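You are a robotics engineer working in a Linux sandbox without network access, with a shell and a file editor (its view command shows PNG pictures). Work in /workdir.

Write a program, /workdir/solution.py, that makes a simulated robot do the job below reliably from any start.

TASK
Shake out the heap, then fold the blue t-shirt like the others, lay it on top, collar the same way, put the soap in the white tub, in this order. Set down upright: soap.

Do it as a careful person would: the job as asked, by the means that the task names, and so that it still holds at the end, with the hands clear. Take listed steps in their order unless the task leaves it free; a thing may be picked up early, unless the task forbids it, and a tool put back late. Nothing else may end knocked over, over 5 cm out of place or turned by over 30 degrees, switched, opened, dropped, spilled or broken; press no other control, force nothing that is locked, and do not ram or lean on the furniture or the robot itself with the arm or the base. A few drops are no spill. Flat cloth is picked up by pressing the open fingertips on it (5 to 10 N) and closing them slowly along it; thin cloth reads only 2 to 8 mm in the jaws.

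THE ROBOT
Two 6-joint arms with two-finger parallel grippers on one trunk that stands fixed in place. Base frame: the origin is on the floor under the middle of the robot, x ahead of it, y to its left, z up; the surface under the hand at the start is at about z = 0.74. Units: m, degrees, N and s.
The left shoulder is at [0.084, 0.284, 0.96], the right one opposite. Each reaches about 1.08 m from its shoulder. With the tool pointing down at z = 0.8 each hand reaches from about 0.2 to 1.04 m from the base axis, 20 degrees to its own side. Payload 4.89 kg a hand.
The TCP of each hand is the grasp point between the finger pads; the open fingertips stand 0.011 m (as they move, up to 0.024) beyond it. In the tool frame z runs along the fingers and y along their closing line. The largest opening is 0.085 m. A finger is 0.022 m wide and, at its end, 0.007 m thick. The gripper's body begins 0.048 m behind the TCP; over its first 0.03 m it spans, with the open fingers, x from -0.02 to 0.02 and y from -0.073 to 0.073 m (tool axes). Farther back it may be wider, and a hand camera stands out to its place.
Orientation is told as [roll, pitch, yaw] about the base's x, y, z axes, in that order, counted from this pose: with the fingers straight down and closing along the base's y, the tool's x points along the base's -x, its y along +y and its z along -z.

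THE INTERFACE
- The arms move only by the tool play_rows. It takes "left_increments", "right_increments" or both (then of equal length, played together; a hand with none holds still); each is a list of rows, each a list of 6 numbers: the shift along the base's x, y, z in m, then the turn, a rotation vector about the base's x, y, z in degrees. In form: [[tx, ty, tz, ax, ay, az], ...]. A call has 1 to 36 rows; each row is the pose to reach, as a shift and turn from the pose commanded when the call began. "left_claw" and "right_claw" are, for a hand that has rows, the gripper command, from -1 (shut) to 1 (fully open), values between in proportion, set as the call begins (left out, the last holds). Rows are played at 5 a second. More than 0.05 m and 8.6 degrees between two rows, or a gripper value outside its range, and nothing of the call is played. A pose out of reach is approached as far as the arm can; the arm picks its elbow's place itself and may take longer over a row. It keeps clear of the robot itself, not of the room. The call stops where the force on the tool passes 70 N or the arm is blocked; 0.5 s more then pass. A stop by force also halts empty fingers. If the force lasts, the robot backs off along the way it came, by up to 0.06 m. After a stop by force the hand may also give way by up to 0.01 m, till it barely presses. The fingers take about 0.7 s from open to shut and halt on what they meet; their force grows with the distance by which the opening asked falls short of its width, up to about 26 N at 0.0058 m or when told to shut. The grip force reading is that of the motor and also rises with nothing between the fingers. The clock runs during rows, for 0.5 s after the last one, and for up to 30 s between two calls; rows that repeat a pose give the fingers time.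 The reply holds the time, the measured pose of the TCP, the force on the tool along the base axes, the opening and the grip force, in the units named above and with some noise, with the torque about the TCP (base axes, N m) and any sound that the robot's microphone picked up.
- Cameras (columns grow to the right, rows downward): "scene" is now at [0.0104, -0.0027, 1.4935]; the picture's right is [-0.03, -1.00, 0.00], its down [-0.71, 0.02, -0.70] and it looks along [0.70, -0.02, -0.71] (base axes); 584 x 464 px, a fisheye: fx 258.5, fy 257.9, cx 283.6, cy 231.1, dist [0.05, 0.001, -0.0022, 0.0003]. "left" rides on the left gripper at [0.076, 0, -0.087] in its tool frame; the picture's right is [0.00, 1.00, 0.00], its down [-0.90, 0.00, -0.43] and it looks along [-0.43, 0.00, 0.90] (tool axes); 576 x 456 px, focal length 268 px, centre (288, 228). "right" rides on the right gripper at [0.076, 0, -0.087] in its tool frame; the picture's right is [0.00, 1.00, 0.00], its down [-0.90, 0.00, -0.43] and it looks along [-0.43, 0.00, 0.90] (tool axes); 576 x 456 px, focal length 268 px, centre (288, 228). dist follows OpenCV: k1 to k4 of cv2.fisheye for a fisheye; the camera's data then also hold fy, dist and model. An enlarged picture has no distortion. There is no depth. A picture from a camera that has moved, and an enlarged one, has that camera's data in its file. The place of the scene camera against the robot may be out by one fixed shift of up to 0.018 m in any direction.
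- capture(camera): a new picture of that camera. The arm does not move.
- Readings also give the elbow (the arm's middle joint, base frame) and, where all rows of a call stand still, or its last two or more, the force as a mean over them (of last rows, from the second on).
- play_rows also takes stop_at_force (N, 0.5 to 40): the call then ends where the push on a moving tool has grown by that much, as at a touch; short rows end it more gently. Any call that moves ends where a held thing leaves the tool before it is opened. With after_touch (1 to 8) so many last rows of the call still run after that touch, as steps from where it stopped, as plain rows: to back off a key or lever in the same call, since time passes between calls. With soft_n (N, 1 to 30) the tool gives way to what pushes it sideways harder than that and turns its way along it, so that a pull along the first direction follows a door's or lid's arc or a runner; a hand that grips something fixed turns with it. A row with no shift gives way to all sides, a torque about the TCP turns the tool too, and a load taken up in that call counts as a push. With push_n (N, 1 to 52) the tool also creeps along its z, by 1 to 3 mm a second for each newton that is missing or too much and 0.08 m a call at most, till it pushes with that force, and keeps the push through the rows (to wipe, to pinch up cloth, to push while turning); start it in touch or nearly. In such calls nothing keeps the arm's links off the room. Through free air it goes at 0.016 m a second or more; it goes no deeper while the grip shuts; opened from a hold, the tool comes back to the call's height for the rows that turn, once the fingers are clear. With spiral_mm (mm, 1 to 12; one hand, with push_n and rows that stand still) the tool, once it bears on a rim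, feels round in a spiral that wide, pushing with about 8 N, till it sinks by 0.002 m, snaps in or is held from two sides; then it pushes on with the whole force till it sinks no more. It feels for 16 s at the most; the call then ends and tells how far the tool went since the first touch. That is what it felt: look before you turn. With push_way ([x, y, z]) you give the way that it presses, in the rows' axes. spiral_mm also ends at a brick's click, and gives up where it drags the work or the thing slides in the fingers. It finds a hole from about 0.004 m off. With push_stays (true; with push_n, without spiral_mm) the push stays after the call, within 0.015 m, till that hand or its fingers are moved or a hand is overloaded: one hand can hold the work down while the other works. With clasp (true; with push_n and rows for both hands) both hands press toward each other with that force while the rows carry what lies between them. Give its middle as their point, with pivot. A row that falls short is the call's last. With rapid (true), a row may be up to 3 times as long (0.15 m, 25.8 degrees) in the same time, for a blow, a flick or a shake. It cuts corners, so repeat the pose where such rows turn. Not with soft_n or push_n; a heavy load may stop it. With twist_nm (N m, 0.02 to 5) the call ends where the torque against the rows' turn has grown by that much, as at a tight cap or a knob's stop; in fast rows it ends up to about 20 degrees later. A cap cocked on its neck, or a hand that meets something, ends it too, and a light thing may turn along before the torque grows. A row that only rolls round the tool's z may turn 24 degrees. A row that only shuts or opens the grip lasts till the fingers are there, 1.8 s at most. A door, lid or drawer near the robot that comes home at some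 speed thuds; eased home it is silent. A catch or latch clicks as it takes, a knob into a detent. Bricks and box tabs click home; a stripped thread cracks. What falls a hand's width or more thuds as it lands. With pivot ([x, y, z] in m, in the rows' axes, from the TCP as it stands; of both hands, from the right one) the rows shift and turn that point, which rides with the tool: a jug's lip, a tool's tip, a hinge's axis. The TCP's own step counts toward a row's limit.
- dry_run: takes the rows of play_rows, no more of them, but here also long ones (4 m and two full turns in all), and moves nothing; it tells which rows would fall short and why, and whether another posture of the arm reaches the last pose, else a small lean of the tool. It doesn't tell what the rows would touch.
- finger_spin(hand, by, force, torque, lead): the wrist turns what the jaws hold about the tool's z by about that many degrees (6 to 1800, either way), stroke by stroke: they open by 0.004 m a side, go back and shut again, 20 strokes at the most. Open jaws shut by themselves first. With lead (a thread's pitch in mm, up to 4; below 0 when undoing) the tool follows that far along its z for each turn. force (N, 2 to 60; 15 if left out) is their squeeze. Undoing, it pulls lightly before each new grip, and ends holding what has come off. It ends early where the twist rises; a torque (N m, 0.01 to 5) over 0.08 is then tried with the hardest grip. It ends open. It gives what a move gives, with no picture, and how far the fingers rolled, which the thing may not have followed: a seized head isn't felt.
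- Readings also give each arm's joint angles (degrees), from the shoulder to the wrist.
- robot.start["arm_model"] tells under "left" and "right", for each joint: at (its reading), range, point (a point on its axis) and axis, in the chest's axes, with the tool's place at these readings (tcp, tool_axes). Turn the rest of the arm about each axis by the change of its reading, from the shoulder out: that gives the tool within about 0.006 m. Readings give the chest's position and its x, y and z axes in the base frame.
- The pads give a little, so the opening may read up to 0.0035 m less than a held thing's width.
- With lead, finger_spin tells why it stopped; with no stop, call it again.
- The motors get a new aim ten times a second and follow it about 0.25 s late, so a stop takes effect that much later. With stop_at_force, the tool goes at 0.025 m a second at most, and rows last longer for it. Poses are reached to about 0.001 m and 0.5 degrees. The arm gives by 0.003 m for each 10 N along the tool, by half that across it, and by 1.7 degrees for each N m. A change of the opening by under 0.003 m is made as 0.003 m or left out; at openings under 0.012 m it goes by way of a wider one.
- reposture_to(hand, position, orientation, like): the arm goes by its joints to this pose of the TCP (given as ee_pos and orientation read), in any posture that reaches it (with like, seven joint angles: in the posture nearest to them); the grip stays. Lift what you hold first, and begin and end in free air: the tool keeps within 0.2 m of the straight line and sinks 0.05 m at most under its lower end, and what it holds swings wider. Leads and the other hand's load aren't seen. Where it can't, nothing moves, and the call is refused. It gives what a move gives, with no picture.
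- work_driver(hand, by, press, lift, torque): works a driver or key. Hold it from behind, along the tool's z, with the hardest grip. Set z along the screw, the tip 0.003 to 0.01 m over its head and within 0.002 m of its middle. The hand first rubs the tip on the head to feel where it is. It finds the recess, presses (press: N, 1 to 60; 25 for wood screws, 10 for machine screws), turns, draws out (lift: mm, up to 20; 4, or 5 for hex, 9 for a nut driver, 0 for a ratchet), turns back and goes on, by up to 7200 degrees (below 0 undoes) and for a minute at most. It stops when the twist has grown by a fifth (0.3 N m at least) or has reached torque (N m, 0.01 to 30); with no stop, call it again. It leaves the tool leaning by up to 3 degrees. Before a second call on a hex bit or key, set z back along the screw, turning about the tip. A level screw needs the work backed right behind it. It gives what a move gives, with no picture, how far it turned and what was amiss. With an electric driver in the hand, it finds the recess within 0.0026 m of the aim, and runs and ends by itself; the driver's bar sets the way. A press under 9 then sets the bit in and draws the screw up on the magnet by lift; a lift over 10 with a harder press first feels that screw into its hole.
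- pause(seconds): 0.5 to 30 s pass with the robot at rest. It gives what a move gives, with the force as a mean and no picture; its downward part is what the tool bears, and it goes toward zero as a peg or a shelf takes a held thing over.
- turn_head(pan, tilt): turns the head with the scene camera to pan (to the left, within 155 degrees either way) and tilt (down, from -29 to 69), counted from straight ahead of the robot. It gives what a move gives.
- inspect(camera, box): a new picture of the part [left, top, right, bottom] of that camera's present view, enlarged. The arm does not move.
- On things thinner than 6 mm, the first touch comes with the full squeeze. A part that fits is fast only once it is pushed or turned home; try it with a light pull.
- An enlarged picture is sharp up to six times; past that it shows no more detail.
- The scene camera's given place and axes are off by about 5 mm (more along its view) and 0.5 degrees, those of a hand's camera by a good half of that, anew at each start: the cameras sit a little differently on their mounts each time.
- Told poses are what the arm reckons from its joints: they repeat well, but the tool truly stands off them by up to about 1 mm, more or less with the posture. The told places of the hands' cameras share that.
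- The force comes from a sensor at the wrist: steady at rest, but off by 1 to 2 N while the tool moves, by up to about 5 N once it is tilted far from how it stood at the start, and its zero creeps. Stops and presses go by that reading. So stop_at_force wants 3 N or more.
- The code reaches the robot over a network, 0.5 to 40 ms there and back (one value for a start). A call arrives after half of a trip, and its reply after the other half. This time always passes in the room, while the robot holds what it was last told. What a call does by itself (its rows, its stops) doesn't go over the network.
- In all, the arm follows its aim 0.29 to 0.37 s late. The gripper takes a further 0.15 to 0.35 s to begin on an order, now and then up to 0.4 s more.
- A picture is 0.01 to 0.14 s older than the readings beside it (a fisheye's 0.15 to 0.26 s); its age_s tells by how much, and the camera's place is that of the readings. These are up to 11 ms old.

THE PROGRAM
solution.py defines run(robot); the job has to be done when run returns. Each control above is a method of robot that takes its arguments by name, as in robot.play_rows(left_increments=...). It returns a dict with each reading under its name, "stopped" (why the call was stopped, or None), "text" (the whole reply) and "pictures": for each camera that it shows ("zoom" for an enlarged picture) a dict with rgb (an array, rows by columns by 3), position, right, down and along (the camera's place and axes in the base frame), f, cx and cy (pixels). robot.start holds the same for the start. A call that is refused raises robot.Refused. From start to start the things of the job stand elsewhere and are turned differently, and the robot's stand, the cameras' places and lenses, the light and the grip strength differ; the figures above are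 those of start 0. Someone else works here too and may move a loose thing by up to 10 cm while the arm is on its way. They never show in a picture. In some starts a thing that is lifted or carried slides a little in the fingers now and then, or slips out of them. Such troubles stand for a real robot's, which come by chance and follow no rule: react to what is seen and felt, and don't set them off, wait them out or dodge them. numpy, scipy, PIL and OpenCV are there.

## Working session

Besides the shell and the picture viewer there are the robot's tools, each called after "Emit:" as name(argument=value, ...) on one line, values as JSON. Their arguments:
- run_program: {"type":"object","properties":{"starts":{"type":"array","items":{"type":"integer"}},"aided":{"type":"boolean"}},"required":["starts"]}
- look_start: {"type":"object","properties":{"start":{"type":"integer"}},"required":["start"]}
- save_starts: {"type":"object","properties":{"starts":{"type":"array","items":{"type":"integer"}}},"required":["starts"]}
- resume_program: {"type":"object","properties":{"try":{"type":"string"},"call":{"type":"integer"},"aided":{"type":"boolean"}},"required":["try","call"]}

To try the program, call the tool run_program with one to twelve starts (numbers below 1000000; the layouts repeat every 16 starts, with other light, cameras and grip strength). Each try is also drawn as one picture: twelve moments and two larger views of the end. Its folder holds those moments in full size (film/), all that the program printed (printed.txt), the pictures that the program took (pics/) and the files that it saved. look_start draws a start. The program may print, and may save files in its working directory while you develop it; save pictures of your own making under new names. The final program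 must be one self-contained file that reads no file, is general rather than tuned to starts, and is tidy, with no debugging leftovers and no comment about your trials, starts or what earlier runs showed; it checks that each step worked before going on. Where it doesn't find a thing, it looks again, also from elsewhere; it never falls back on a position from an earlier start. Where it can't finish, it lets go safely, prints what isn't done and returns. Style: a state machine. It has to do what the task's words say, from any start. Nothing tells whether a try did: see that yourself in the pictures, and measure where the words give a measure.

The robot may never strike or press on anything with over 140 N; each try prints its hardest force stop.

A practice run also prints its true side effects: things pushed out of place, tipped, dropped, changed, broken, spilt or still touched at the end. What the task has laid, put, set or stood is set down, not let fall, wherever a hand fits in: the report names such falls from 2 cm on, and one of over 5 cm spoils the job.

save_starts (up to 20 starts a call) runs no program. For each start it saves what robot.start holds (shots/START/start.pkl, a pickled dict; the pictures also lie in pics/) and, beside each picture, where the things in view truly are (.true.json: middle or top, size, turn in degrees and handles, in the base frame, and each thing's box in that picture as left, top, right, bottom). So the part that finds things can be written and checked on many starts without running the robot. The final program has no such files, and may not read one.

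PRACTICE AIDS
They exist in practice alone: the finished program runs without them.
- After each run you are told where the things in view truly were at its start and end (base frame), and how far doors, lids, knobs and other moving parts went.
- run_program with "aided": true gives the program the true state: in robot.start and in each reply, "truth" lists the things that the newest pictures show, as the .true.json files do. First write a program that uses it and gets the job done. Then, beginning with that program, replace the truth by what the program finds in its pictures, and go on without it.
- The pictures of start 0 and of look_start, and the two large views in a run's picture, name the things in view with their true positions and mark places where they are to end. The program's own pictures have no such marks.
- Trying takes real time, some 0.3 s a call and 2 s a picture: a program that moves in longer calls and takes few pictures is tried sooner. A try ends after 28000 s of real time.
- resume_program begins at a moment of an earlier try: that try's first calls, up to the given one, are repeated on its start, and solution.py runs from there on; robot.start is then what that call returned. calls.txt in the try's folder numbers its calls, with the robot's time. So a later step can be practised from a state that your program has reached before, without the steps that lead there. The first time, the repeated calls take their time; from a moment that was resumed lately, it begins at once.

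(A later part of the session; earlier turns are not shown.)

```bash
cd /workdir; sed -n 1,520p solution.py
```

```text
"""Shake out the blue t-shirt, fold it, lay it on the pile and put the soap in the white tub.

Places are in the base frame (m, degrees); a height is counted from the table top.
A hand's pose is [x, y, height, yaw, lean x, lean y]: where its shut fingertips are,
its turn about the fingers, and how far and which way the fingers point off plumb.
"""
from contextlib import suppress
from dataclasses import dataclass, replace
from functools import cache, partial
from itertools import product, takewhile

import cv2
import numpy as np
from scipy.ndimage import gaussian_filter1d, map_coordinates, maximum_filter1d
from scipy.optimize import least_squares

HANDS = ("left", "right")
SIDE = {"left": 1, "right": -1}
OTHER = {"left": "right", "right": "left"}
TABLE_Z = 0.74
TABLE_DEPTH = 0.7
TABLE_PLAN = ((0.75, 0.05), (0.45, 0.8))      # middle and half size of the area that the table can stand in
UP = np.array([0.0, 0.0, 1.0])
AHEAD = np.array([1.0, 0.0])

TIP = 0.024                                   # shut fingertips beyond the TCP
WIDE = 0.085                                  # largest opening
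EMPTY = 0.0009                                # shut jaws that read less hold nothing
OUTWARD_YAW = {"left": -90, "right": 90}      # jaws closing along x, camera outward
MIDDLE_YAW = {"left": -16, "right": 35}       # middle of the wrist's range
ARM_GAP = 0.04                                # least room planned between the two arms
CLEAR = 0.11                                  # height at which fingertips pass over everything

SHIRT_LENGTH, HEM_WIDTH, NECK_WIDTH = 0.488, 0.315, 0.11
UPPER_LENGTH, UPPER_AREA = 0.4, 0.147         # of the shirt from its neck down, with the sleeves spread
COLLAR_LINE = ((0, 0.02, 0.04, 0.055, 0.07, 0.15),          # offset from the neck's middle
               (0.013, 0.012, 0.007, 0, 0.012, 0.043))      # how far the outline lies below the collar's tips
SUN_DEPTH = 0.143                             # from the collar's tips to the middle of the print


class Trouble(Exception):
    """A step did not go as planned."""


# ---------------------------------------------------------------- geometry

def length(v):
    return np.linalg.norm(v, axis=-1)


def unit(v):
    v = np.asarray(v, float)
    return v / (length(v)[..., None] + 1e-12)


def perp(v):
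    """The vector turned a quarter turn to the left."""
    return np.stack([-v[..., 1], v[..., 0]], -1)


def heading(degrees):
    return np.stack([np.cos(np.radians(degrees)), np.sin(np.radians(degrees))], -1)


def angle_of(v):
    return np.degrees(np.arctan2(v[..., 1], v[..., 0]))


def wrap(degrees, period=360):
    return (degrees + period / 2) % period - period / 2


def turn_to_level(left, right):
    """The turn that brings two places level with each other, the first on the left."""
    return wrap(90 - angle_of(left - right))


def at(xy, height):
    return np.array([xy[0], xy[1], TABLE_Z + height])


def spin(x, y, z):
    """The matrix of a rotation vector in degrees."""
    return cv2.Rodrigues(np.radians([x, y, z], dtype=float))[0]


def spin_vector(matrix):
    return np.degrees(cv2.Rodrigues(matrix)[0].ravel())


def pose(xy, height, yaw, lean=(0, 0)):
    return np.array([xy[0], xy[1], height, yaw, lean[0], lean[1]], float)


def raised(p, height):
    return pose(p, height, p[3], p[4:])


def shifted(p, by, rise=0.0):
    return pose(p[:2] + by, p[2] + rise, p[3], p[4:])


def backed(p, by):
    """The pose drawn back along the fingers."""
    back = by * rotation(p)[:, 2]
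    return shifted(p, back[:2], back[2])


def arc(start, goal, height, end, lean):
    """Poses that turn pinched cloth over onto the goal; the fingers end pointing back at the crease."""
    step = goal - start[:2]
    return [pose(start[:2] + step * (t + np.sin(np.pi * t / 2) ** 2) / 2, height * np.sin(np.pi * t) + end * t,
                 start[3], (1 - t) * start[4:] - t * lean * unit(step)) for t in np.linspace(0, 1, 7)[1:]]


def rotation(p):
    return spin(p[5], -p[4], 0) @ spin(0, 0, p[3])


def tool(p):
    """The TCP and the rotation of a pose."""
    turn = rotation(p)
    return at(p, p[2]) + TIP * turn[:, 2], turn


def hand_points(p, opening):
    """Outermost points of the fingers, the gripper, its camera and the wrist, as x, y, height."""
    slabs = [(-0.011, 0.011, opening / 2 + 0.007, 0.013 * (opening / WIDE) ** 2.3),
             (-0.018, 0.018, opening / 4 + 0.045, 0.055),
             (-0.02, 0.02, 0.073, 0.075),
             (-0.1, 0.04, 0.028, 0.095),
             (-0.1, 0.04, 0.04, 0.135),
             (-0.055, 0.055, 0.055, 0.21)]
    points = [(x, y, z) for back, front, half, z in slabs for x in (back, front) for y in np.linspace(-half, half, 5)]
    return p[:3] + np.array(points) @ rotation(p).T


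@dataclass
class Box:
    """An upright box on the table; its length runs along its yaw."""
    size: tuple
    foot: float = 0.0
    centre: np.ndarray = None
    yaw: float = 0.0

    @property
    def top(self):
        return self.foot + self.size[2]

    @property
    def axes(self):
        return heading(np.array([self.yaw, self.yaw + 90]))

    def corners(self):
        signs = np.array([(1, 1), (-1, 1), (-1, -1), (1, -1)])
        return self.centre + signs * self.size[:2] / 2 @ self.axes

    def distance(self, points):
        """How far each of the points (x, y, height) is outside; below zero inside."""
        flat = np.abs((points[:, :2] - self.centre) @ self.axes.T) - np.array(self.size[:2]) / 2
        out = np.c_[flat, points[:, 2] - self.top]
        return length(np.maximum(out, 0)) + np.minimum(out.max(1), 0)


TRAY = Box((0.30, 0.26, 0.012))
PILE = Box((0.24, 0.21, 0.015), foot=0.03)
TUB = Box((0.30, 0.23, 0.075))
DISH = Box((0.12, 0.07, 0.004))
SOAP = Box((0.09, 0.03, 0.056), foot=0.004)


# ---------------------------------------------------------------- the robot

class Arm:
    """Reach and outline of one arm, from the robot's own model."""

    def __init__(self, model, chest):
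        joints = np.array(model["point"]) + chest
        axis = unit(model["axis"][1])
        fingers = np.array(model["tool_axes"][2])
        hand = np.array(model["tcp"]) + chest - joints[5]
        self.base = joints[0]
        self.upper, self.fore = (length(v - (v @ axis) * axis)
                                 for v in (joints[3] - joints[1], joints[4] - joints[3]))
        self.offset = (joints[5] - joints[0]) @ axis
        self.hand = hand @ fingers
        self.link = length(hand - self.hand * fingers)

    def wrist(self, p):
        """The forearm's end, the two wrist bends and the TCP, seen from the shoulder."""
        tcp, turn = tool(p)
        x, y, z = turn[:, 2]
        outer = tcp + self.hand * turn[:, 2] - self.base
        pan = np.arctan2(outer[1], outer[0]) - np.arcsin(np.clip(self.offset / np.hypot(*outer[:2]), -1, 1))
        s, c = np.sin(pan), np.cos(pan)
        inner = outer - self.link * unit([c * z, s * z, -c * x - s * y])
        normal = np.array([-s, c, 0])
        return inner - (inner @ normal) * normal, inner, outer, tcp - self.base

    def slack(self, p):
        """How much reach is left at this pose."""
        return self.upper + self.fore - length(self.wrist(p)[0])

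    def nearest(self, y):
        """The least x at which the hand can work at table height without the arm meeting the body."""
        return max(0.27, self.base[0] + np.sqrt(max(0.0, 0.31 ** 2 - (y - self.base[1]) ** 2)))

    def fit(self, p):
        """The same fingertip place, with the fingers leaning outward as far as the reach asks."""
        step = np.r_[0, 0, 0, 0, 2 * unit(p[:2] - self.base[:2])]
        slack = self.slack(p)
        while slack < 0.01 and length(p[4:]) < 62:
            better = self.slack(p + step)
            if better <= slack:
                break
            p, slack = p + step, better
        return p

    def balls(self, p):
        """Balls that together fill the links and the hand, as x, y, z, radius."""
        fore, inner, outer, tcp = self.wrist(p)
        way, aside, turn = unit(fore), unit(inner - fore), rotation(p)
        span = min(length(fore), self.upper + self.fore - 1e-4)
        along = (self.upper ** 2 - self.fore ** 2 + span ** 2) / (2 * span)
        elbow = along * way + np.sqrt(self.upper ** 2 - along ** 2) * unit(UP - way * way[2])
        links = [(0.137 * aside, elbow + 0.137 * aside, 0.062), (elbow + 0.18 * aside, elbow, 0.058),
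                 (elbow, fore, 0.041), (fore, inner, 0.04), (inner + 0.04 * unit(inner - outer), outer, 0.04),
                 (outer + 0.04 * turn[:, 2], tcp, 0.035),
                 (tcp + turn @ (0, -0.06, 0.08), tcp + turn @ (0, 0.06, 0.08), 0.015),
                 (tcp + turn @ (-0.09, 0, 0.11), tcp + turn @ (0, 0, 0.11), 0.012)]
        return np.concatenate([np.linspace([*a + self.base, r], [*b + self.base, r], 2 + int(length(b - a) / 0.04))
                               for a, b, r in links])


def room_between(a, b):
    return (length(a[:, None, :3] - b[:, :3]) - a[:, None, 3] - b[:, 3]).min()


class Body:
    """Moves the hands through poses and takes pictures."""

    def __init__(self, robot):
        self.robot = robot
        self.now = dict(robot.start)
        chest = np.array(robot.start["chest position"])
        self.arms = {h: Arm(robot.start["arm_model"][h], chest) for h in HANDS}

    def call(self, name, **arguments):
        try:
            reply = getattr(self.robot, name)(**arguments)
        except self.robot.Refused as refusal:
            raise Trouble(f"{name} was refused: {refusal}") from None
        self.now.update(reply)
        return reply

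    def opening(self, hand):
        return self.now[hand + "_opening"]

    def push(self, hand):
        """How hard the hand bears down."""
        return self.now[hand + "_wrist_force"][2]

    def pose(self, hand):
        """The hand's pose by the latest readings."""
        roll, pitch, yaw = self.now[hand + "_orientation"]
        turn = spin(0, 0, yaw) @ spin(0, pitch, 0) @ spin(roll, 0, 0)
        fingers = -turn[:, 2]
        lean = unit(fingers[:2]) * np.degrees(np.arccos(np.clip(-fingers[2], -1, 1)))
        yaw = angle_of((spin(-lean[1], lean[0], 0) @ turn)[:2, 0])
        tip = self.now[hand + "_ee_pos"] + TIP * fingers
        return pose(tip, tip[2] - TABLE_Z, MIDDLE_YAW[hand] + wrap(yaw - MIDDLE_YAW[hand]), lean)

    def gap(self, poses):
        """The room between the arms; a hand without a pose stays where it is."""
        return room_between(*(self.arms[h].balls(poses[h] if h in poses else self.pose(h)) for h in HANDS))

    def rows(self, paths, speed):
        """The poses of the hands, five a second, through the waypoints of their paths."""
        def between(a, b, pace):
            step = b - a
            far = (length(step[:, :3]) + TIP * np.radians(length(step[:, 4:]))).max()
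            count = max(far / (0.199 * pace), length(step[:, 3:]).max() / (33 * max(pace, 0.25)), 0.5)
            return np.linspace(a, b, int(np.ceil(count)) + 1)[1:]

        count = max(map(len, paths.values()))
        keys = np.stack([[self.pose(h), *path, *path[-1:] * (count - len(path))] for h, path in paths.items()], 1)
        rows = [keys[0]]
        for a, b, pace in zip(keys, keys[1:], np.broadcast_to(speed, count)):
            for row in between(a, b, pace):
                fitted = np.array([self.arms[h].fit(p) for h, p in zip(paths, row)])
                rows.extend(between(rows[-1], fitted, 0.25 if pace <= 0.25 else 0.75))
        return np.array(rows)

    def move(self, paths, speed=0.25, opening=None, rest=0, **options):
        """Plays the hands' paths together. Returns whether the touch that was asked for ended them."""
        rows = self.rows(paths, speed)
        rows = np.concatenate([rows, *[rows[-1:]] * rest])
        if np.max(speed) > 0.25:
            options["rapid"] = True
        for first in range(0, len(rows) - 1, 36):
            arguments = dict(options)
            for k, hand in enumerate(paths):
                origin, turn = tool(rows[first, k])
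                arguments[hand + "_increments"] = [np.r_[p - origin, spin_vector(r @ turn.T)].tolist()
                                                   for p, r in map(tool, rows[first + 1:first + 37, k])]
                if first == 0 and opening is not None:
                    arguments[hand + "_claw"] = 2 * opening / WIDE - 1
            reply = self.call("play_rows", **arguments)
            if reply["stopped"] and "stop_at_force" in options and "arm" not in reply["stopped"]:
                return True
            if reply["stopped"] or any("out of reach" in key for key in reply):
                raise Trouble(f"a move ended early: {reply['stopped'] or 'out of reach'}")
        return False

    def stay(self, hands, rows=1, opening=None, **options):
        """Holds the hands in place, to work the jaws or to press."""
        for hand in hands:
            options[hand + "_increments"] = [[0.0] * 6] * rows
            if opening is not None:
                options[hand + "_claw"] = 2 * opening / WIDE - 1
        self.call("play_rows", **options)

    def capture(self, camera):
        return self.call("capture", camera=camera)["pictures"][camera]

    def enlarge(self, camera, picture, centre, half):
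        """A close picture of the stretch of table around a place, framed in a plain one."""
        corners = [at(centre + np.multiply(half, signs), h) for signs in product((-1, 1), repeat=2) for h in (0, 0.06)]
        pixels = project(picture, np.array(corners))
        limit = np.array(picture["rgb"].shape[1::-1])
        low = np.clip(pixels.min(0), 0, limit - 40)
        high = np.clip(pixels.max(0), low + 40, limit)
        return self.call("inspect", camera=camera, box=[int(v) for v in (*low, *high)])["pictures"]["zoom"]


# ---------------------------------------------------------------- seeing

def project(picture, points):
    """The pixels at which points of the base frame appear."""
    offset = points - np.array(picture["position"])
    x, y, z = (offset @ np.array(picture[axis]) for axis in ("right", "down", "along"))
    if picture.get("model") == "fisheye":
        radius = np.hypot(x, y) + 1e-12
        angle = np.arctan2(radius, z)
        scale = angle * np.polyval([*picture["dist"][::-1], 1], angle ** 2) / radius
    else:
        scale = 1 / np.maximum(z, 1e-3)
    return np.stack([picture["cx"] + picture["f"] * scale * x,
                     picture["cy"] + picture.get("fy", picture["f"]) * scale * y], -1)


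def opened(mask, size):
    return cv2.morphologyEx(mask.astype(np.uint8), cv2.MORPH_OPEN, np.ones((size, size), np.uint8))


def area_of(outline):
    """Signed: positive for an outline that runs anticlockwise."""
    return (perp(outline) * np.roll(outline, -1, 0)).sum() / 2


def hull_of(points):
    return cv2.convexHull(points.astype(np.float32))[:, 0]


def square_up(outline, model):
    """The box around a roughly rectangular outline, turned as its four sides are on the mean."""
    yaw = cv2.minAreaRect(outline.astype(np.float32))[2]
    for _ in range(2):
        slants = []
        for way in heading(yaw + np.arange(0, 360, 90)):
            out, along = (outline - outline.mean(0)) @ way, (outline - outline.mean(0)) @ perp(way)
            side = (out > 0) & (np.abs(along) < 0.33 * np.ptp(along))
            slants.append(np.polyfit(along[side], out[side], 1)[0] if side.sum() > 5 else 0)
        yaw -= np.degrees(np.mean(slants))
    axes = heading(np.array([yaw, yaw + 90]))
    low, high = np.percentile(outline @ axes.T, [1, 99], axis=0)
    return replace(model, size=(*(high - low), model.size[2]), centre=(low + high) / 2 @ axes, yaw=yaw)


def turned_to(box, yaw):
    """The same box, told from the side that faces most nearly that way."""
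    quarters = round(wrap(yaw - box.yaw) / 90)
    size = (box.size[1], box.size[0], box.size[2]) if quarters % 2 else box.size
    return replace(box, size=size, yaw=yaw + wrap(box.yaw - yaw, 90))


def collar_zone(box):
    """Places where the collar seam of a folded shirt runs if the box's yaw points to the collar."""
    grid = np.array(list(product(np.arange(0.016, 0.075, 0.001), np.arange(-0.045, 0.046, 0.003))))
    return box.centre + np.c_[box.size[0] / 2 - grid[:, 0], grid[:, 1]] @ box.axes


class View:
    """A picture redrawn as a plan of a stretch of the table, with its colours sorted."""

    def __init__(self, picture, centre, half, height=0.004, grain=0.0015):
        self.eye = np.array(picture["position"]) - at((0, 0), 0)
        self.corner, self.height, self.grain = np.add(centre, half), height, grain
        rows, columns = np.indices(np.round(2 * np.array(half) / grain).astype(int))
        self.xy = self.corner - grain * np.stack([rows, columns], -1)
        pixels = project(picture, np.dstack([self.xy, np.full(rows.shape, TABLE_Z + height)])).astype(np.float32)
        self.rgb = cv2.remap(picture["rgb"], pixels, None, cv2.INTER_LINEAR)
        self.seen = ((pixels > 1) & (pixels < np.array(picture["rgb"].shape[1::-1]) - 2)).all(-1)
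        r, g, b = cv2.split(np.log(cv2.GaussianBlur(self.rgb.astype(np.float32), (0, 0), 0.8) + 4))
        red, yellow = r - g, g - b
        lit = self.seen & (np.maximum(r, b) > np.log(28))
        glaring = r > np.log(235)
        self.seams = cv2.GaussianBlur(g, (0, 0), 0.003 / grain) - g
        self.red = lit & (red > np.where(glaring, 0.25, 0.4)) & (yellow < 0.55 * red)

        # The shirt is told from the greener tray by comparison with the deepest blue in view.
        cool = lit & (red + yellow < -0.3)
        greenish = 0.56 * yellow - 0.44 * red
        deep = cool & (greenish < 0.08)
        like_deep = [c < (np.median(c[deep]) if deep.any() else -1) + 0.13 for c in (yellow, greenish)]
        self.blue = cool & np.where(b > np.log(225), greenish < 0.13, like_deep[0] & like_deep[1])
        self.teal = cool & ~self.blue

        # Yellow and white are told by comparison with the table's wood, which takes out the camera's colour cast.
        woody = lit & (red < 0.4) & (yellow < 0.75)
        plain = woody & (red > 0.07) & (yellow > 0.22) & (g > np.log(60)) & ~glaring
        wood_red, wood_yellow, wood_light = (np.median(c[plain]) if plain.mean() > 0.03 else usual
                                             for c, usual in ((red, 0.2), (yellow, 0.45), (g, 5.0)))
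        bright = lit & (g > wood_light - 0.6)
        tinted = yellow > np.where(glaring, 0.3, 0.55) * wood_yellow
        yellowness = np.where(lit & (red > -0.06), yellow - red - wood_yellow + wood_red, 0)
        self.yellow = yellowness > 0.17
        self.glow = yellowness * np.minimum(1, np.exp(g - wood_light + 0.5))      # wood looks yellow in deep shade
        self.white = bright & (np.abs(red + 0.2 - wood_red) < 0.14) & (np.abs(yellow + 0.39 - wood_yellow) < 0.15)
        self.wood = woody & tinted & (glaring | (red > max(0.03, wood_red - 0.13))) & ~self.yellow & ~self.red

    def cells(self, xy):
        """Row and column of places."""
        return (self.corner - xy) / self.grain

    def sample(self, layer, xy):
        return map_coordinates(layer.astype(np.float32), np.moveaxis(self.cells(xy), -1, 0), order=1)

    def inside(self, outline):
        mask = np.zeros(self.seen.shape, np.uint8)
        cv2.fillPoly(mask, [np.round(self.cells(outline)[:, ::-1]).astype(np.int32)], 1)
        return mask > 0

    def blobs(self, mask, least):
        """The outlines of the patches of at least that area, anticlockwise, the largest first."""
        contours, _ = cv2.findContours(opened(mask, 2 if self.grain > 0.002 else 3), cv2.RETR_EXTERNAL,
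                                       cv2.CHAIN_APPROX_NONE)
        outlines = [self.corner - self.grain * c[:, 0, ::-1] for c in contours if len(c) > 8]
        outlines = [o if area_of(o) > 0 else o[::-1] for o in outlines]
        return sorted((o for o in outlines if area_of(o) >= least), key=area_of, reverse=True)

    def shadow(self, xy, height):
        """Where places at that height show in this plan."""
        return self.eye[:2] + (xy - self.eye[:2]) * (self.eye[2] - self.height) / (self.eye[2] - height)

    def beside(self, mask, outline):
        """Which points of an outline have that colour close by."""
        reach = 2 * round(0.012 / self.grain) + 1
        return self.sample(cv2.dilate(opened(mask, 2), np.ones((reach, reach), np.uint8)), outline) > 0.5

    def fit_box(self, edge, model, taper=0.0):
        """The box whose silhouette passes best through the edge points, and the misfit."""
        points = edge[::max(1, len(edge) // 120)]

        def misfit(v):
            box = replace(model, centre=v[:2], yaw=v[2])
            top = box.corners()
            foot = top + taper * unit(box.centre - top)
            top, foot = self.shadow(top, box.top), self.shadow(foot, box.foot)
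            ways = np.r_[box.axes, perp(unit(top - foot))]
            ways = np.r_[ways, -ways].T
            return (points @ ways - (np.r_[top, foot] @ ways).max(0)).max(1)

        middle = (edge.min(0) + edge.max(0)) / 2
        guess = 2 * middle - self.shadow(middle, (model.foot + model.top) / 2)
        starts = sorted((np.r_[guess, yaw] for yaw in range(-90, 90, 15)), key=lambda v: np.abs(misfit(v)).mean())
        fit = min((least_squares(misfit, v, loss="soft_l1", f_scale=0.002, x_scale=[0.01, 0.01, 5], max_nfev=25)
                   for v in starts[:3]), key=lambda f: f.cost)
        return replace(model, centre=fit.x[:2], yaw=wrap(fit.x[2], 180)), np.abs(fit.fun).mean()

    def best_box(self, edges, model, tolerance, taper=0.0):
        enough = 0.9 * sum(model.size[:2]) / self.grain
        fits = [self.fit_box(edge, model, taper) for edge in edges[:6] if len(edge) > enough]
        box, misfit = min(fits, key=lambda f: f[1], default=(None, np.inf))
        return box if misfit < tolerance else None

    def lifted(self, outline, height):
        """Where an outline of this plan truly is if it lies at that height."""
        return self.eye[:2] + (outline - self.eye[:2]) * (self.eye[2] - height) / (self.eye[2] - self.height)

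    def stitching(self, xy):
        """How strongly dark seam lines show around these places."""
        return np.percentile(self.sample(self.seams, xy), 96)

    def find_pile(self):
        """The red top shirt, known by the teal tray around it; its yaw points to its collar."""
        for top in self.blobs(self.red, 0.03):
            box = square_up(self.lifted(top, PILE.foot), PILE)
            whole = np.abs(np.sort(box.size[:2]) - np.sort(PILE.size[:2])).max() < 0.035
            if whole and self.beside(self.teal, top + 0.008 * unit(top - top.mean(0))).mean() > 0.25:
                sides = [turned_to(box, box.yaw + turn) for turn in (0, 90, 180, 270)]
                best = max(sides, key=lambda side: self.stitching(self.shadow(collar_zone(side), PILE.top)))
                return replace(best, yaw=wrap(best.yaw))
        return None

    def find_shirt(self):
        patches = [outline for outline in self.blobs(self.blue, 0.008) if self.blue[self.inside(outline)].mean() > 0.55]
        return Shirt(self, patches[0]) if patches else None

    def find_tub(self):
        """The white tub: the pale patch on the table that has its shape."""
        wood = np.concatenate([np.empty((0, 2)), *self.blobs(self.wood, 0.02)])
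        if not len(wood):
            return None
        table = self.inside(hull_of(wood))
        pale = self.white | self.seen & ~self.wood & ~self.blue & ~self.teal & ~self.red & (self.rgb[..., 1] > 50)
        outlines = self.blobs(opened(pale & table, round(0.02 / self.grain)), 0.035)
        return self.best_box([o[self.beside(self.wood, o)] for o in outlines], TUB, 0.009, taper=0.02)

    def soap_outlines(self, beyond, level=0.17):
```

```bash
cd /workdir; sed -n 520,900p solution.py
```

```text
    def soap_outlines(self, beyond, level=0.17):
        """Yellow patches of the soap's size on the table and off the shirt, whose print is yellow too."""
        mask = (self.glow > level) & (self.xy[..., 0] > beyond)
        for outline in self.blobs(self.blue, 0.01)[:1]:
            mask &= ~self.inside(outline)
        size = 2 * round(0.003 / self.grain) + 1
        mask = cv2.morphologyEx(mask.astype(np.uint8), cv2.MORPH_CLOSE, np.ones((size, size), np.uint8))
        hulls = [self.inside(hull_of(o)) for o in self.blobs(mask, 0.0016) if area_of(o) < 0.016]
        return [self.blobs(hull, 0)[0] for hull in hulls]

    def find_soap(self, beyond, tolerance=0.004):
        """The soap, if it stands upright farther out than that x."""
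        outlines = [o for level in (0.11, 0.17, 0.26) for o in self.soap_outlines(beyond, level)[:2]]
        return self.best_box(outlines, SOAP, tolerance)

    def find_table_edge(self, beyond):
        """The x of the table's near edge: where the wood ends, short of a place known to be on it."""
        wood = self.wood.astype(np.float32)
        bare = (self.seen & ~self.wood & ~self.blue & ~self.teal & ~self.red).astype(np.float32)
        band = max(2, round(0.015 / self.grain))
        score = [(wood[k - band:k].mean(0) * bare[k:k + band].mean(0)).mean() for k in range(band, len(wood) - band)]
        x = self.xy[band:len(wood) - band, 0, 0] + self.grain / 2
        score = np.where(x < beyond, score, 0)
        return x[score.argmax()] if score.max() > 0.15 else None


@dataclass
class Frame:
    """Places on a garment: how far up from an origin, and how far to the left of it."""
    origin: np.ndarray
    up: np.ndarray

    @property
    def left(self):
        return perp(self.up)

    def place(self, up, left):
        return self.origin + up * self.up + left * self.left

    def measure(self, xy):
        return (xy - self.origin) @ self.up, (xy - self.origin) @ self.left

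    def span(self, outline, height):
        """Where the outline's right and left sides are at that height."""
        up, left = self.measure(outline)
        band = left[np.abs(up - height) < 0.008]
        return (band.min(), band.max()) if len(band) else (0.0, 0.0)

    def reach(self, outline, offset):
        """Where the outline's lower and upper ends are at that offset from the middle."""
        return Frame(self.origin, -self.left).span(outline, -offset)


@dataclass
class Hem:
    """The shirt's lower edge in an outline."""
    corners: np.ndarray     # as they follow each other anticlockwise round the shirt
    frame: Frame            # from the hem's middle toward the neck
    is_open: bool           # the body lies at its full width behind it


@dataclass
class Collar:
    """The neck opening in an outline."""
    tips: np.ndarray        # indices into the outline, anticlockwise
    frame: Frame            # from between the tips toward the hem


@dataclass
class Packet:
    """A folded shirt."""
    box: Box                # through the straight part of each edge; its yaw points to the collar
    outline: np.ndarray
    sticks_out: float       # the most that the outline goes beyond the box
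    sun: np.ndarray         # middle of the print on the chest, or None

    @property
    def frame(self):
        return Frame(self.box.centre, self.box.axes[0])

    def flaws(self, model, slack):
        """What keeps it from being folded like the model; the limits grow with the slack."""
        size = np.array(self.box.size[:2])
        up, left = (np.inf, np.inf) if self.sun is None else self.frame.measure(self.sun)
        measures = {"size": (np.abs(size - 0.003 - model.size[:2]).max(), 0.02),
                    "size over all": ((np.ptp(self.frame.measure(self.outline), axis=1) - model.size[:2]).max(), 0.029),
                    "sticking out": (self.sticks_out, 0.014),
                    "squareness": (1 - area_of(self.outline) / size.prod(), 0.07),
                    "collar to the side": (abs(left), 0.017),
                    "collar off the edge": (abs(size[0] / 2 - up - SUN_DEPTH), 0.018)}
        return [name for name, (value, limit) in measures.items() if value > limit * slack]


class Shirt:
    """The blue shirt's outline in a view, and what can be told from it."""
    STEP = 0.002

    def __init__(self, view, blue):
        self.view = view
        hull = view.inside(hull_of(blue))
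        _, patch = cv2.connectedComponents(opened(view.yellow | view.white, 5))
        printed = (patch > 0) & (np.bincount(patch.ravel(), hull.ravel()) > 0.6 * np.bincount(patch.ravel()))[patch]
        cloth = view.inside(blue) | (hull & (view.blue | printed))
        cloth = cv2.morphologyEx(cloth.astype(np.uint8), cv2.MORPH_CLOSE, np.ones((3, 3), np.uint8))
        line = gaussian_filter1d(view.blobs(cloth, 0.004)[0], 1.2, axis=0, mode="wrap")
        run = np.r_[0, np.cumsum(length(np.roll(line, -1, 0) - line))]
        marks = np.arange(0, run[-1], self.STEP)
        self.outline = np.stack([np.interp(marks, run[:-1], c, period=run[-1]) for c in line.T], 1)
        self.mask = view.inside(self.outline)
        self.points = view.xy[self.mask]
        self.shows_print = (self.mask & printed).sum() * view.grain ** 2 > 0.0004
        index = np.arange(len(self.outline))
        self.sharpness = wrap(angle_of(self.point(index + 14) - self.outline)
                              - angle_of(self.outline - self.point(index - 14)))
        self.corners = index[self.sharpness >= np.maximum(maximum_filter1d(self.sharpness, 21, mode="wrap"), 35)]

    def point(self, index):
        return self.outline[index % len(self.outline)]

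    def inward(self, place, radius=0.04):
        """The way into the cloth from a place on its outline."""
        distance = length(self.points - place)
        return unit(self.points[distance < distance.min() + radius].mean(0) - place)

    def end(self, way):
        """The corner that sticks out farthest that way."""
        return self.outline[(self.outline @ way + 0.0003 * np.clip(self.sharpness, 0, 110)).argmax()]

    def partner(self, corner):
        """The corner, about a hem's length from this one, that is freest to be pinched; or None."""
        def merit(k):
            crowd = (length(self.points - self.outline[k]) < 0.05).sum() * self.view.grain ** 2 / (np.pi * 0.05 ** 2)
            return -crowd - abs(length(self.outline[k] - corner) - 0.32)

        near = [k for k in self.corners if 0.27 < length(self.outline[k] - corner) < 0.43]
        return self.outline[max(near, key=merit)] if near else None

    def stitching(self, index):
        """How strongly a seam line runs beside that stretch of the outline."""
        inward = perp(unit(self.point(index + 7) - self.point(index - 7)))
        depths = np.array([np.linspace(d - slant, d + slant, len(index))
                           for d in np.arange(0.009, 0.028, 0.001) for slant in np.arange(-0.006, 0.007, 0.002)])
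        return np.median(self.view.sample(self.view.seams, self.point(index) + depths[..., None] * inward), 1).max()

    def hem(self):
        """The hem, if both its corners show: a nearly straight, stitched edge of the right length."""
        found = []
        for first, last in product(self.corners, repeat=2):
            a, b = self.outline[first], self.outline[last]
            index = first + np.arange(8, (last - first) % len(self.outline) - 8)
            frame = Frame((a + b) / 2, perp(unit(b - a)))
            bow = frame.measure(self.point(index))[0]
            if not 0.26 < length(b - a) < 0.37 or bow.max() > 0.022 or bow.min() < -0.035:
                continue
            sides = np.array([frame.span(self.outline, height) for height in (0.05, 0.1, 0.15, 0.2)])
            is_open = np.abs(np.abs(sides) - HEM_WIDTH / 2).max() < 0.04 and frame.reach(self.outline, 0)[1] > 0.3
            found.append((self.stitching(index) + 0.015 * is_open, Hem(np.array([a, b]), frame, is_open)))
        merit, hem = max(found, key=lambda f: f[0], default=(0, None))
        return hem if merit > 0.022 else None

    def collars(self, shoulder):
        """Shallow notches between two tips, with that much of sloping shoulder on both sides; the best first."""
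        found, beyond = [], round(shoulder / self.STEP)
        for first, last in product(self.corners, repeat=2):
            last += len(self.outline) * (last < first)
            a, b = self.point(first), self.point(last)
            if abs(length(b - a) - NECK_WIDTH) > 0.02 or (last - first) * self.STEP > 1.3 * NECK_WIDTH:
                continue
            frame = Frame((a + b) / 2, perp(unit(b - a)))
            depth, aside = frame.measure(self.point(np.arange(first - beyond, last + beyond + 1)))
            misfit = np.abs(depth - np.interp(np.abs(aside), *COLLAR_LINE)).mean()
            if depth[len(depth) // 2] > 0.002 and misfit < 0.007:
                found.append((misfit, Collar(np.array([first, last]), frame)))
        return [collar for _, collar in sorted(found, key=lambda f: f[0])]

    def middle(self):
        """The place that is deepest inside the outline."""
        depth = cv2.distanceTransform(np.pad(self.mask, 1).astype(np.uint8), cv2.DIST_L2, 3)[1:-1, 1:-1]
        return self.view.xy[np.unravel_index(depth.argmax(), depth.shape)]

    def creases(self, box):
        """How much darker than the cloth around them the deepest hollows inside that box are."""
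        view = self.view
        cloth = (view.blue & self.mask).astype(np.float32)
        light = cloth * np.log(view.rgb[..., 2].astype(np.float32) + 4)
        inner = replace(box, size=np.subtract(box.size, (0.04, 0.06, 0)))
        plain = view.inside(inner.corners()) & (cv2.erode(cloth, np.ones((9, 9), np.uint8)) > 0)
        around, within = (cv2.GaussianBlur(light, (0, 0), blur)[plain] / cv2.GaussianBlur(cloth, (0, 0), blur)[plain]
                          for blur in (0.02 / view.grain, 0.004 / view.grain))
        return np.percentile(around - within, 98) if plain.any() else np.inf

    def packet(self, yaw, height):
        """The shirt taken as a folded one that lies at that height with its collar about that way."""
        outline = self.view.lifted(self.outline, height)
        box = turned_to(square_up(outline, PILE), yaw)
        up, left = Frame(box.centre, box.axes[0]).measure(outline)
        edges, extremes = [], []
        for out, along, size in ((up, left, box.size[1]), (left, up, box.size[0])):
            for sign in (1, -1):
                side = sign * out[(sign * out > 0) & (np.abs(along) < 0.42 * size)]
                edges.append(np.percentile(side, 60) if len(side) else 0)
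                extremes.append((sign * out).max())
        far, near, left, right = edges
        box = replace(box, size=(far + near, left + right, PILE.size[2]),
                      centre=box.centre + np.array([far - near, left - right]) / 2 @ box.axes)
        suns = self.view.blobs(self.view.yellow & self.mask, 0.001)
        sun = self.view.lifted(suns[0].mean(0), height + 0.018) if suns else None
        return Packet(box, outline, np.subtract(extremes, edges).max(), sun)


# ---------------------------------------------------------------- working at the table

@dataclass
class Grip:
    """Where and how something is to be taken."""
    place: np.ndarray       # between the fingertips
    inward: np.ndarray      # the jaws close along this line
    yaw: float              # of the two yaws that do so, the one nearer to this is taken
    scoop: float = 0.0      # lean of the fingers toward inward
    slew: float = 90.0      # how far the closing line may be turned to gain reach or room
    floor: float = 0.0      # height of the fingertips


class Bench:
    """What stands on the table, and the hand movements that all the steps share."""

    def __init__(self, robot):
        self.body = Body(robot)
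        self.edge = self.pile = self.soap = self.tub = None
        self.lane = 0.0

    def obstacles(self):
        wall = Box((0.2, 4.0, 1.0), centre=np.array([self.edge + TABLE_DEPTH + 0.1, 0.0]))
        tray = replace(TRAY, centre=self.pile.centre, yaw=self.pile.yaw)
        dish = replace(DISH, centre=self.soap.centre, yaw=self.soap.yaw)
        return [wall, tray, self.pile, self.tub, dish, self.soap]

    def room(self, points, obstacles=None):
        return min(box.distance(points).min() for box in obstacles or self.obstacles())

    def free_span(self, near, far):
        """The right and left ends of the bare table between the tub and the pile, over that stretch of x."""
        xs, ys = np.arange(self.edge + near, self.edge + far, 0.02), np.arange(-0.4, 0.6, 0.005)
        places = np.array([(x, y, 0.0) for y in ys for x in xs])
        _, tray, _, tub, dish, _ = self.obstacles()
        right, left = (np.any(blocked.reshape(len(ys), -1), axis=1) for blocked in
                       (tub.distance(places) < 0.01, (tray.distance(places) < 0) | (dish.distance(places) < 0.015)))
        return ys[right].max(initial=-0.4), ys[left & (ys > ys[right].max(initial=-0.4))].min(initial=0.6)

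    def choose_lane(self):
        """The y of the strip of table on which the shirt is worked: with room for the sleeves and for the body."""
        lanes = np.arange(-0.1, 0.3, 0.005)
        spare = np.min([np.minimum(lanes - right, left - lanes) - half for (right, left), half in
                        ((self.free_span(0.08, 0.26), 0.26), (self.free_span(0.26, 0.52), 0.2))], 0)
        self.lane = float(lanes[(np.minimum(spare, 0) - 0.1 * np.abs(lanes - 0.03)).argmax()])

    def spot(self, depth, aside=0.0):
        return np.array([self.edge + depth, self.lane + aside])

    def overlook(self, hand, place, height):
        """The pose from which a hand's camera sees down on a place."""
        return pose(place - [0, SIDE[hand] * 0.02], height, OUTWARD_YAW[hand])

    def parked(self, hand):
        return self.overlook(hand, self.pile.centre if hand == "left" else self.tub.centre, 0.42)

    def away(self, hand):
        return pose((0.48, SIDE[hand] * 0.7), 0.4, OUTWARD_YAW[hand])

    def travel(self, goals, opening=WIDE, then=None):
        """Takes the hands up, over to their goals and on to the poses of then; one by one if they would meet."""
        body = self.body
        starts = {h: body.pose(h) for h in goals}
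        lifts = {h: raised(p, max(p[2], CLEAR)) for h, p in starts.items()}
        overs = {h: raised(p, max(p[2], CLEAR)) for h, p in goals.items()}
        orders = [[overs]] + [[{**lifts, first: overs[first]}, overs] for first in goals if len(goals) > 1]

        def tightest(order):
            stops = [lifts, *order]
            return min(body.gap({h: body.arms[h].fit(a[h] + t * (b[h] - a[h])) for h in goals})
                       for a, b in zip(stops, stops[1:]) for t in np.linspace(0.1, 0.9, 9))

        order = orders[0] if tightest(orders[0]) > ARM_GAP else max(orders, key=tightest)
        stops, speeds = [lifts, *order, goals], [0.4, *[0.6] * len(order), 0.4]
        if then:
            stops, speeds = [*stops, {**goals, **then}], [*speeds, 0.2]
        body.move({h: [stop[h] for stop in stops] for h in goals}, speeds, opening, rest=0 if then else 1)

    def pinch_poses(self, hand, grip, opening, obstacles=None):
        """Poses for a pinch that are in reach and clear of other things, each with its awkwardness."""
        arm, obstacles, found = self.body.arms[hand], obstacles or self.obstacles(), []
        slews = [s for s in range(-75, 91, 15) if abs(s) <= grip.slew]
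        options = sorted((0.6 * abs(slew) + abs(tilt) + 2 * abs(tip), slew, tilt, tip)
                         for slew, tilt, tip in product(slews, range(-45, 46, 9), (-7, 0, 7)))
        for cost, slew, tilt, tip in options:
            closing = heading(angle_of(grip.inward) + slew)
            yaw = grip.yaw + wrap(angle_of(closing) - 90 - grip.yaw, 180)
            p = pose(grip.place, 0, yaw, tilt * heading(yaw) + (grip.scoop + tip) * closing)
            if abs(yaw - MIDDLE_YAW[hand]) > 155 or arm.slack(raised(p, grip.floor + 0.03)) < 0.015:
                continue
            points = hand_points(p, opening)
            tips, body = points[:10], points[10:]
            p[2] = grip.floor - tips[:, 2].min()
            points[:, 2] += p[2]
            on_table = body[body[:, 0] > self.edge - 0.02]
            if self.room(body, obstacles) > 0.018 and self.room(tips, obstacles) > 0.002 \
                    and on_table[:, 2].min(initial=1) > 0.015:
                found.append((cost, p))
        return found[:80]

    def plan_pinch(self, *choices, opening, onward=lambda hand, p: []):
        """Of several choices of grips, the least awkward poses that keep the arms apart, also on their onward way."""
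        plans = []
        for grips in choices:
            found = [self.pinch_poses(h, grip, opening) for h, grip in grips.items()]
            plans += [(sum(cost for cost, _ in pick), {h: p for h, (_, p) in zip(grips, pick)})
                      for pick in product(*found)]

        @cache
        def sweep(hand, p):
            arm, p = self.body.arms[hand], np.array(p)
            return [arm.balls(arm.fit(q)) for q in (raised(backed(p, 0.08), CLEAR), p, *onward(hand, p))]

        for _, poses in sorted(plans, key=lambda plan: plan[0])[:2500]:
            if len(poses) == 1 or all(room_between(*balls) > ARM_GAP
                                      for balls in zip(*(sweep(h, tuple(p)) for h, p in poses.items()))):
                return poses
        return None

    def pinch(self, poses, opening, force=7, thickness=0.008):
        """Presses the open fingertips on the cloth and shuts them along it; an empty hand tries again farther in."""
        body = self.body
        if poses is None:
            raise Trouble("the cloth cannot be reached where it should be pinched")
        self.travel({h: backed(poses[h], 0.08) if h in poses else self.parked(h) for h in HANDS}, opening,
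                    then={h: backed(p, thickness) for h, p in poses.items()})
        empty = poses
        for attempt in range(3):
            if attempt:
                body.move({h: [backed(poses[h], 0.025)] for h in empty}, 0.1, opening, rest=3)
                poses = {h: shifted(p, 0.008 * self.shirt.inward(p[:2])) for h, p in poses.items()}
                body.move({h: [backed(poses[h], thickness)] for h in empty}, 0.1)
            for rows in (3 + round(thickness / 0.003), 5, 5):
                body.stay(empty, rows, push_n=force)
                if all(body.pose(h)[2] < poses[h][2] + 0.002 or body.push(h) > force - 1 for h in empty):
                    break
            body.stay(empty, 1, 0.0, push_n=force)
            empty = [h for h in poses if body.opening(h) < EMPTY]
            if not empty:
                return {h: body.pose(h) for h in poses}
        raise Trouble("the fingers do not get hold of the cloth")

    def check_hold(self, hands):
        if any(self.body.opening(h) < EMPTY for h in hands):
            raise Trouble("a hand does not hold the cloth")

    def carry(self, stops, speed=0.25, **options):
        """Moves the holding hands through stops, each a pose for every one of them, and checks the hold."""
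        self.body.move({h: [stop[h] for stop in stops] for h in stops[0]}, speed, **options)
        self.check_hold(stops[0])

    def comb(self, ways, opening=0.025, far=0.03):
        """Lets go and strokes on, so that the cloth that stood between the fingers lies down."""
        self.body.stay(ways, 1, opening)
        poses = {h: self.body.pose(h) for h in ways}
        self.body.move({h: [shifted(p, far * ways[h], 0.004), shifted(p, (far + 0.02) * ways[h], 0.06)]
                        for h, p in poses.items()}, [0.1, 0.25])

    def stroke(self, paths, speed):
        """Runs the shut fingertips along their paths over the cloth, and lifts them off."""
        starts = {h: path[0] for h, path in paths.items()}
        self.travel({h: raised(p, 0.06) for h, p in starts.items()}, 0.0, then=starts)
        self.body.move({h: [*path[1:], raised(path[-1], 0.05)] for h, path in paths.items()},
                       [speed] * (max(map(len, paths.values())) - 1) + [0.25])

    def shake(self, stop):
        low = {h: raised(p, p[2] - 0.1) for h, p in stop.items()}
        self.carry([low, low, stop, stop] * 2, 0.6, rest=1)

    def look(self):
        """Sees the shirt in the lane from above, and where the things beside it stand by now."""
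```

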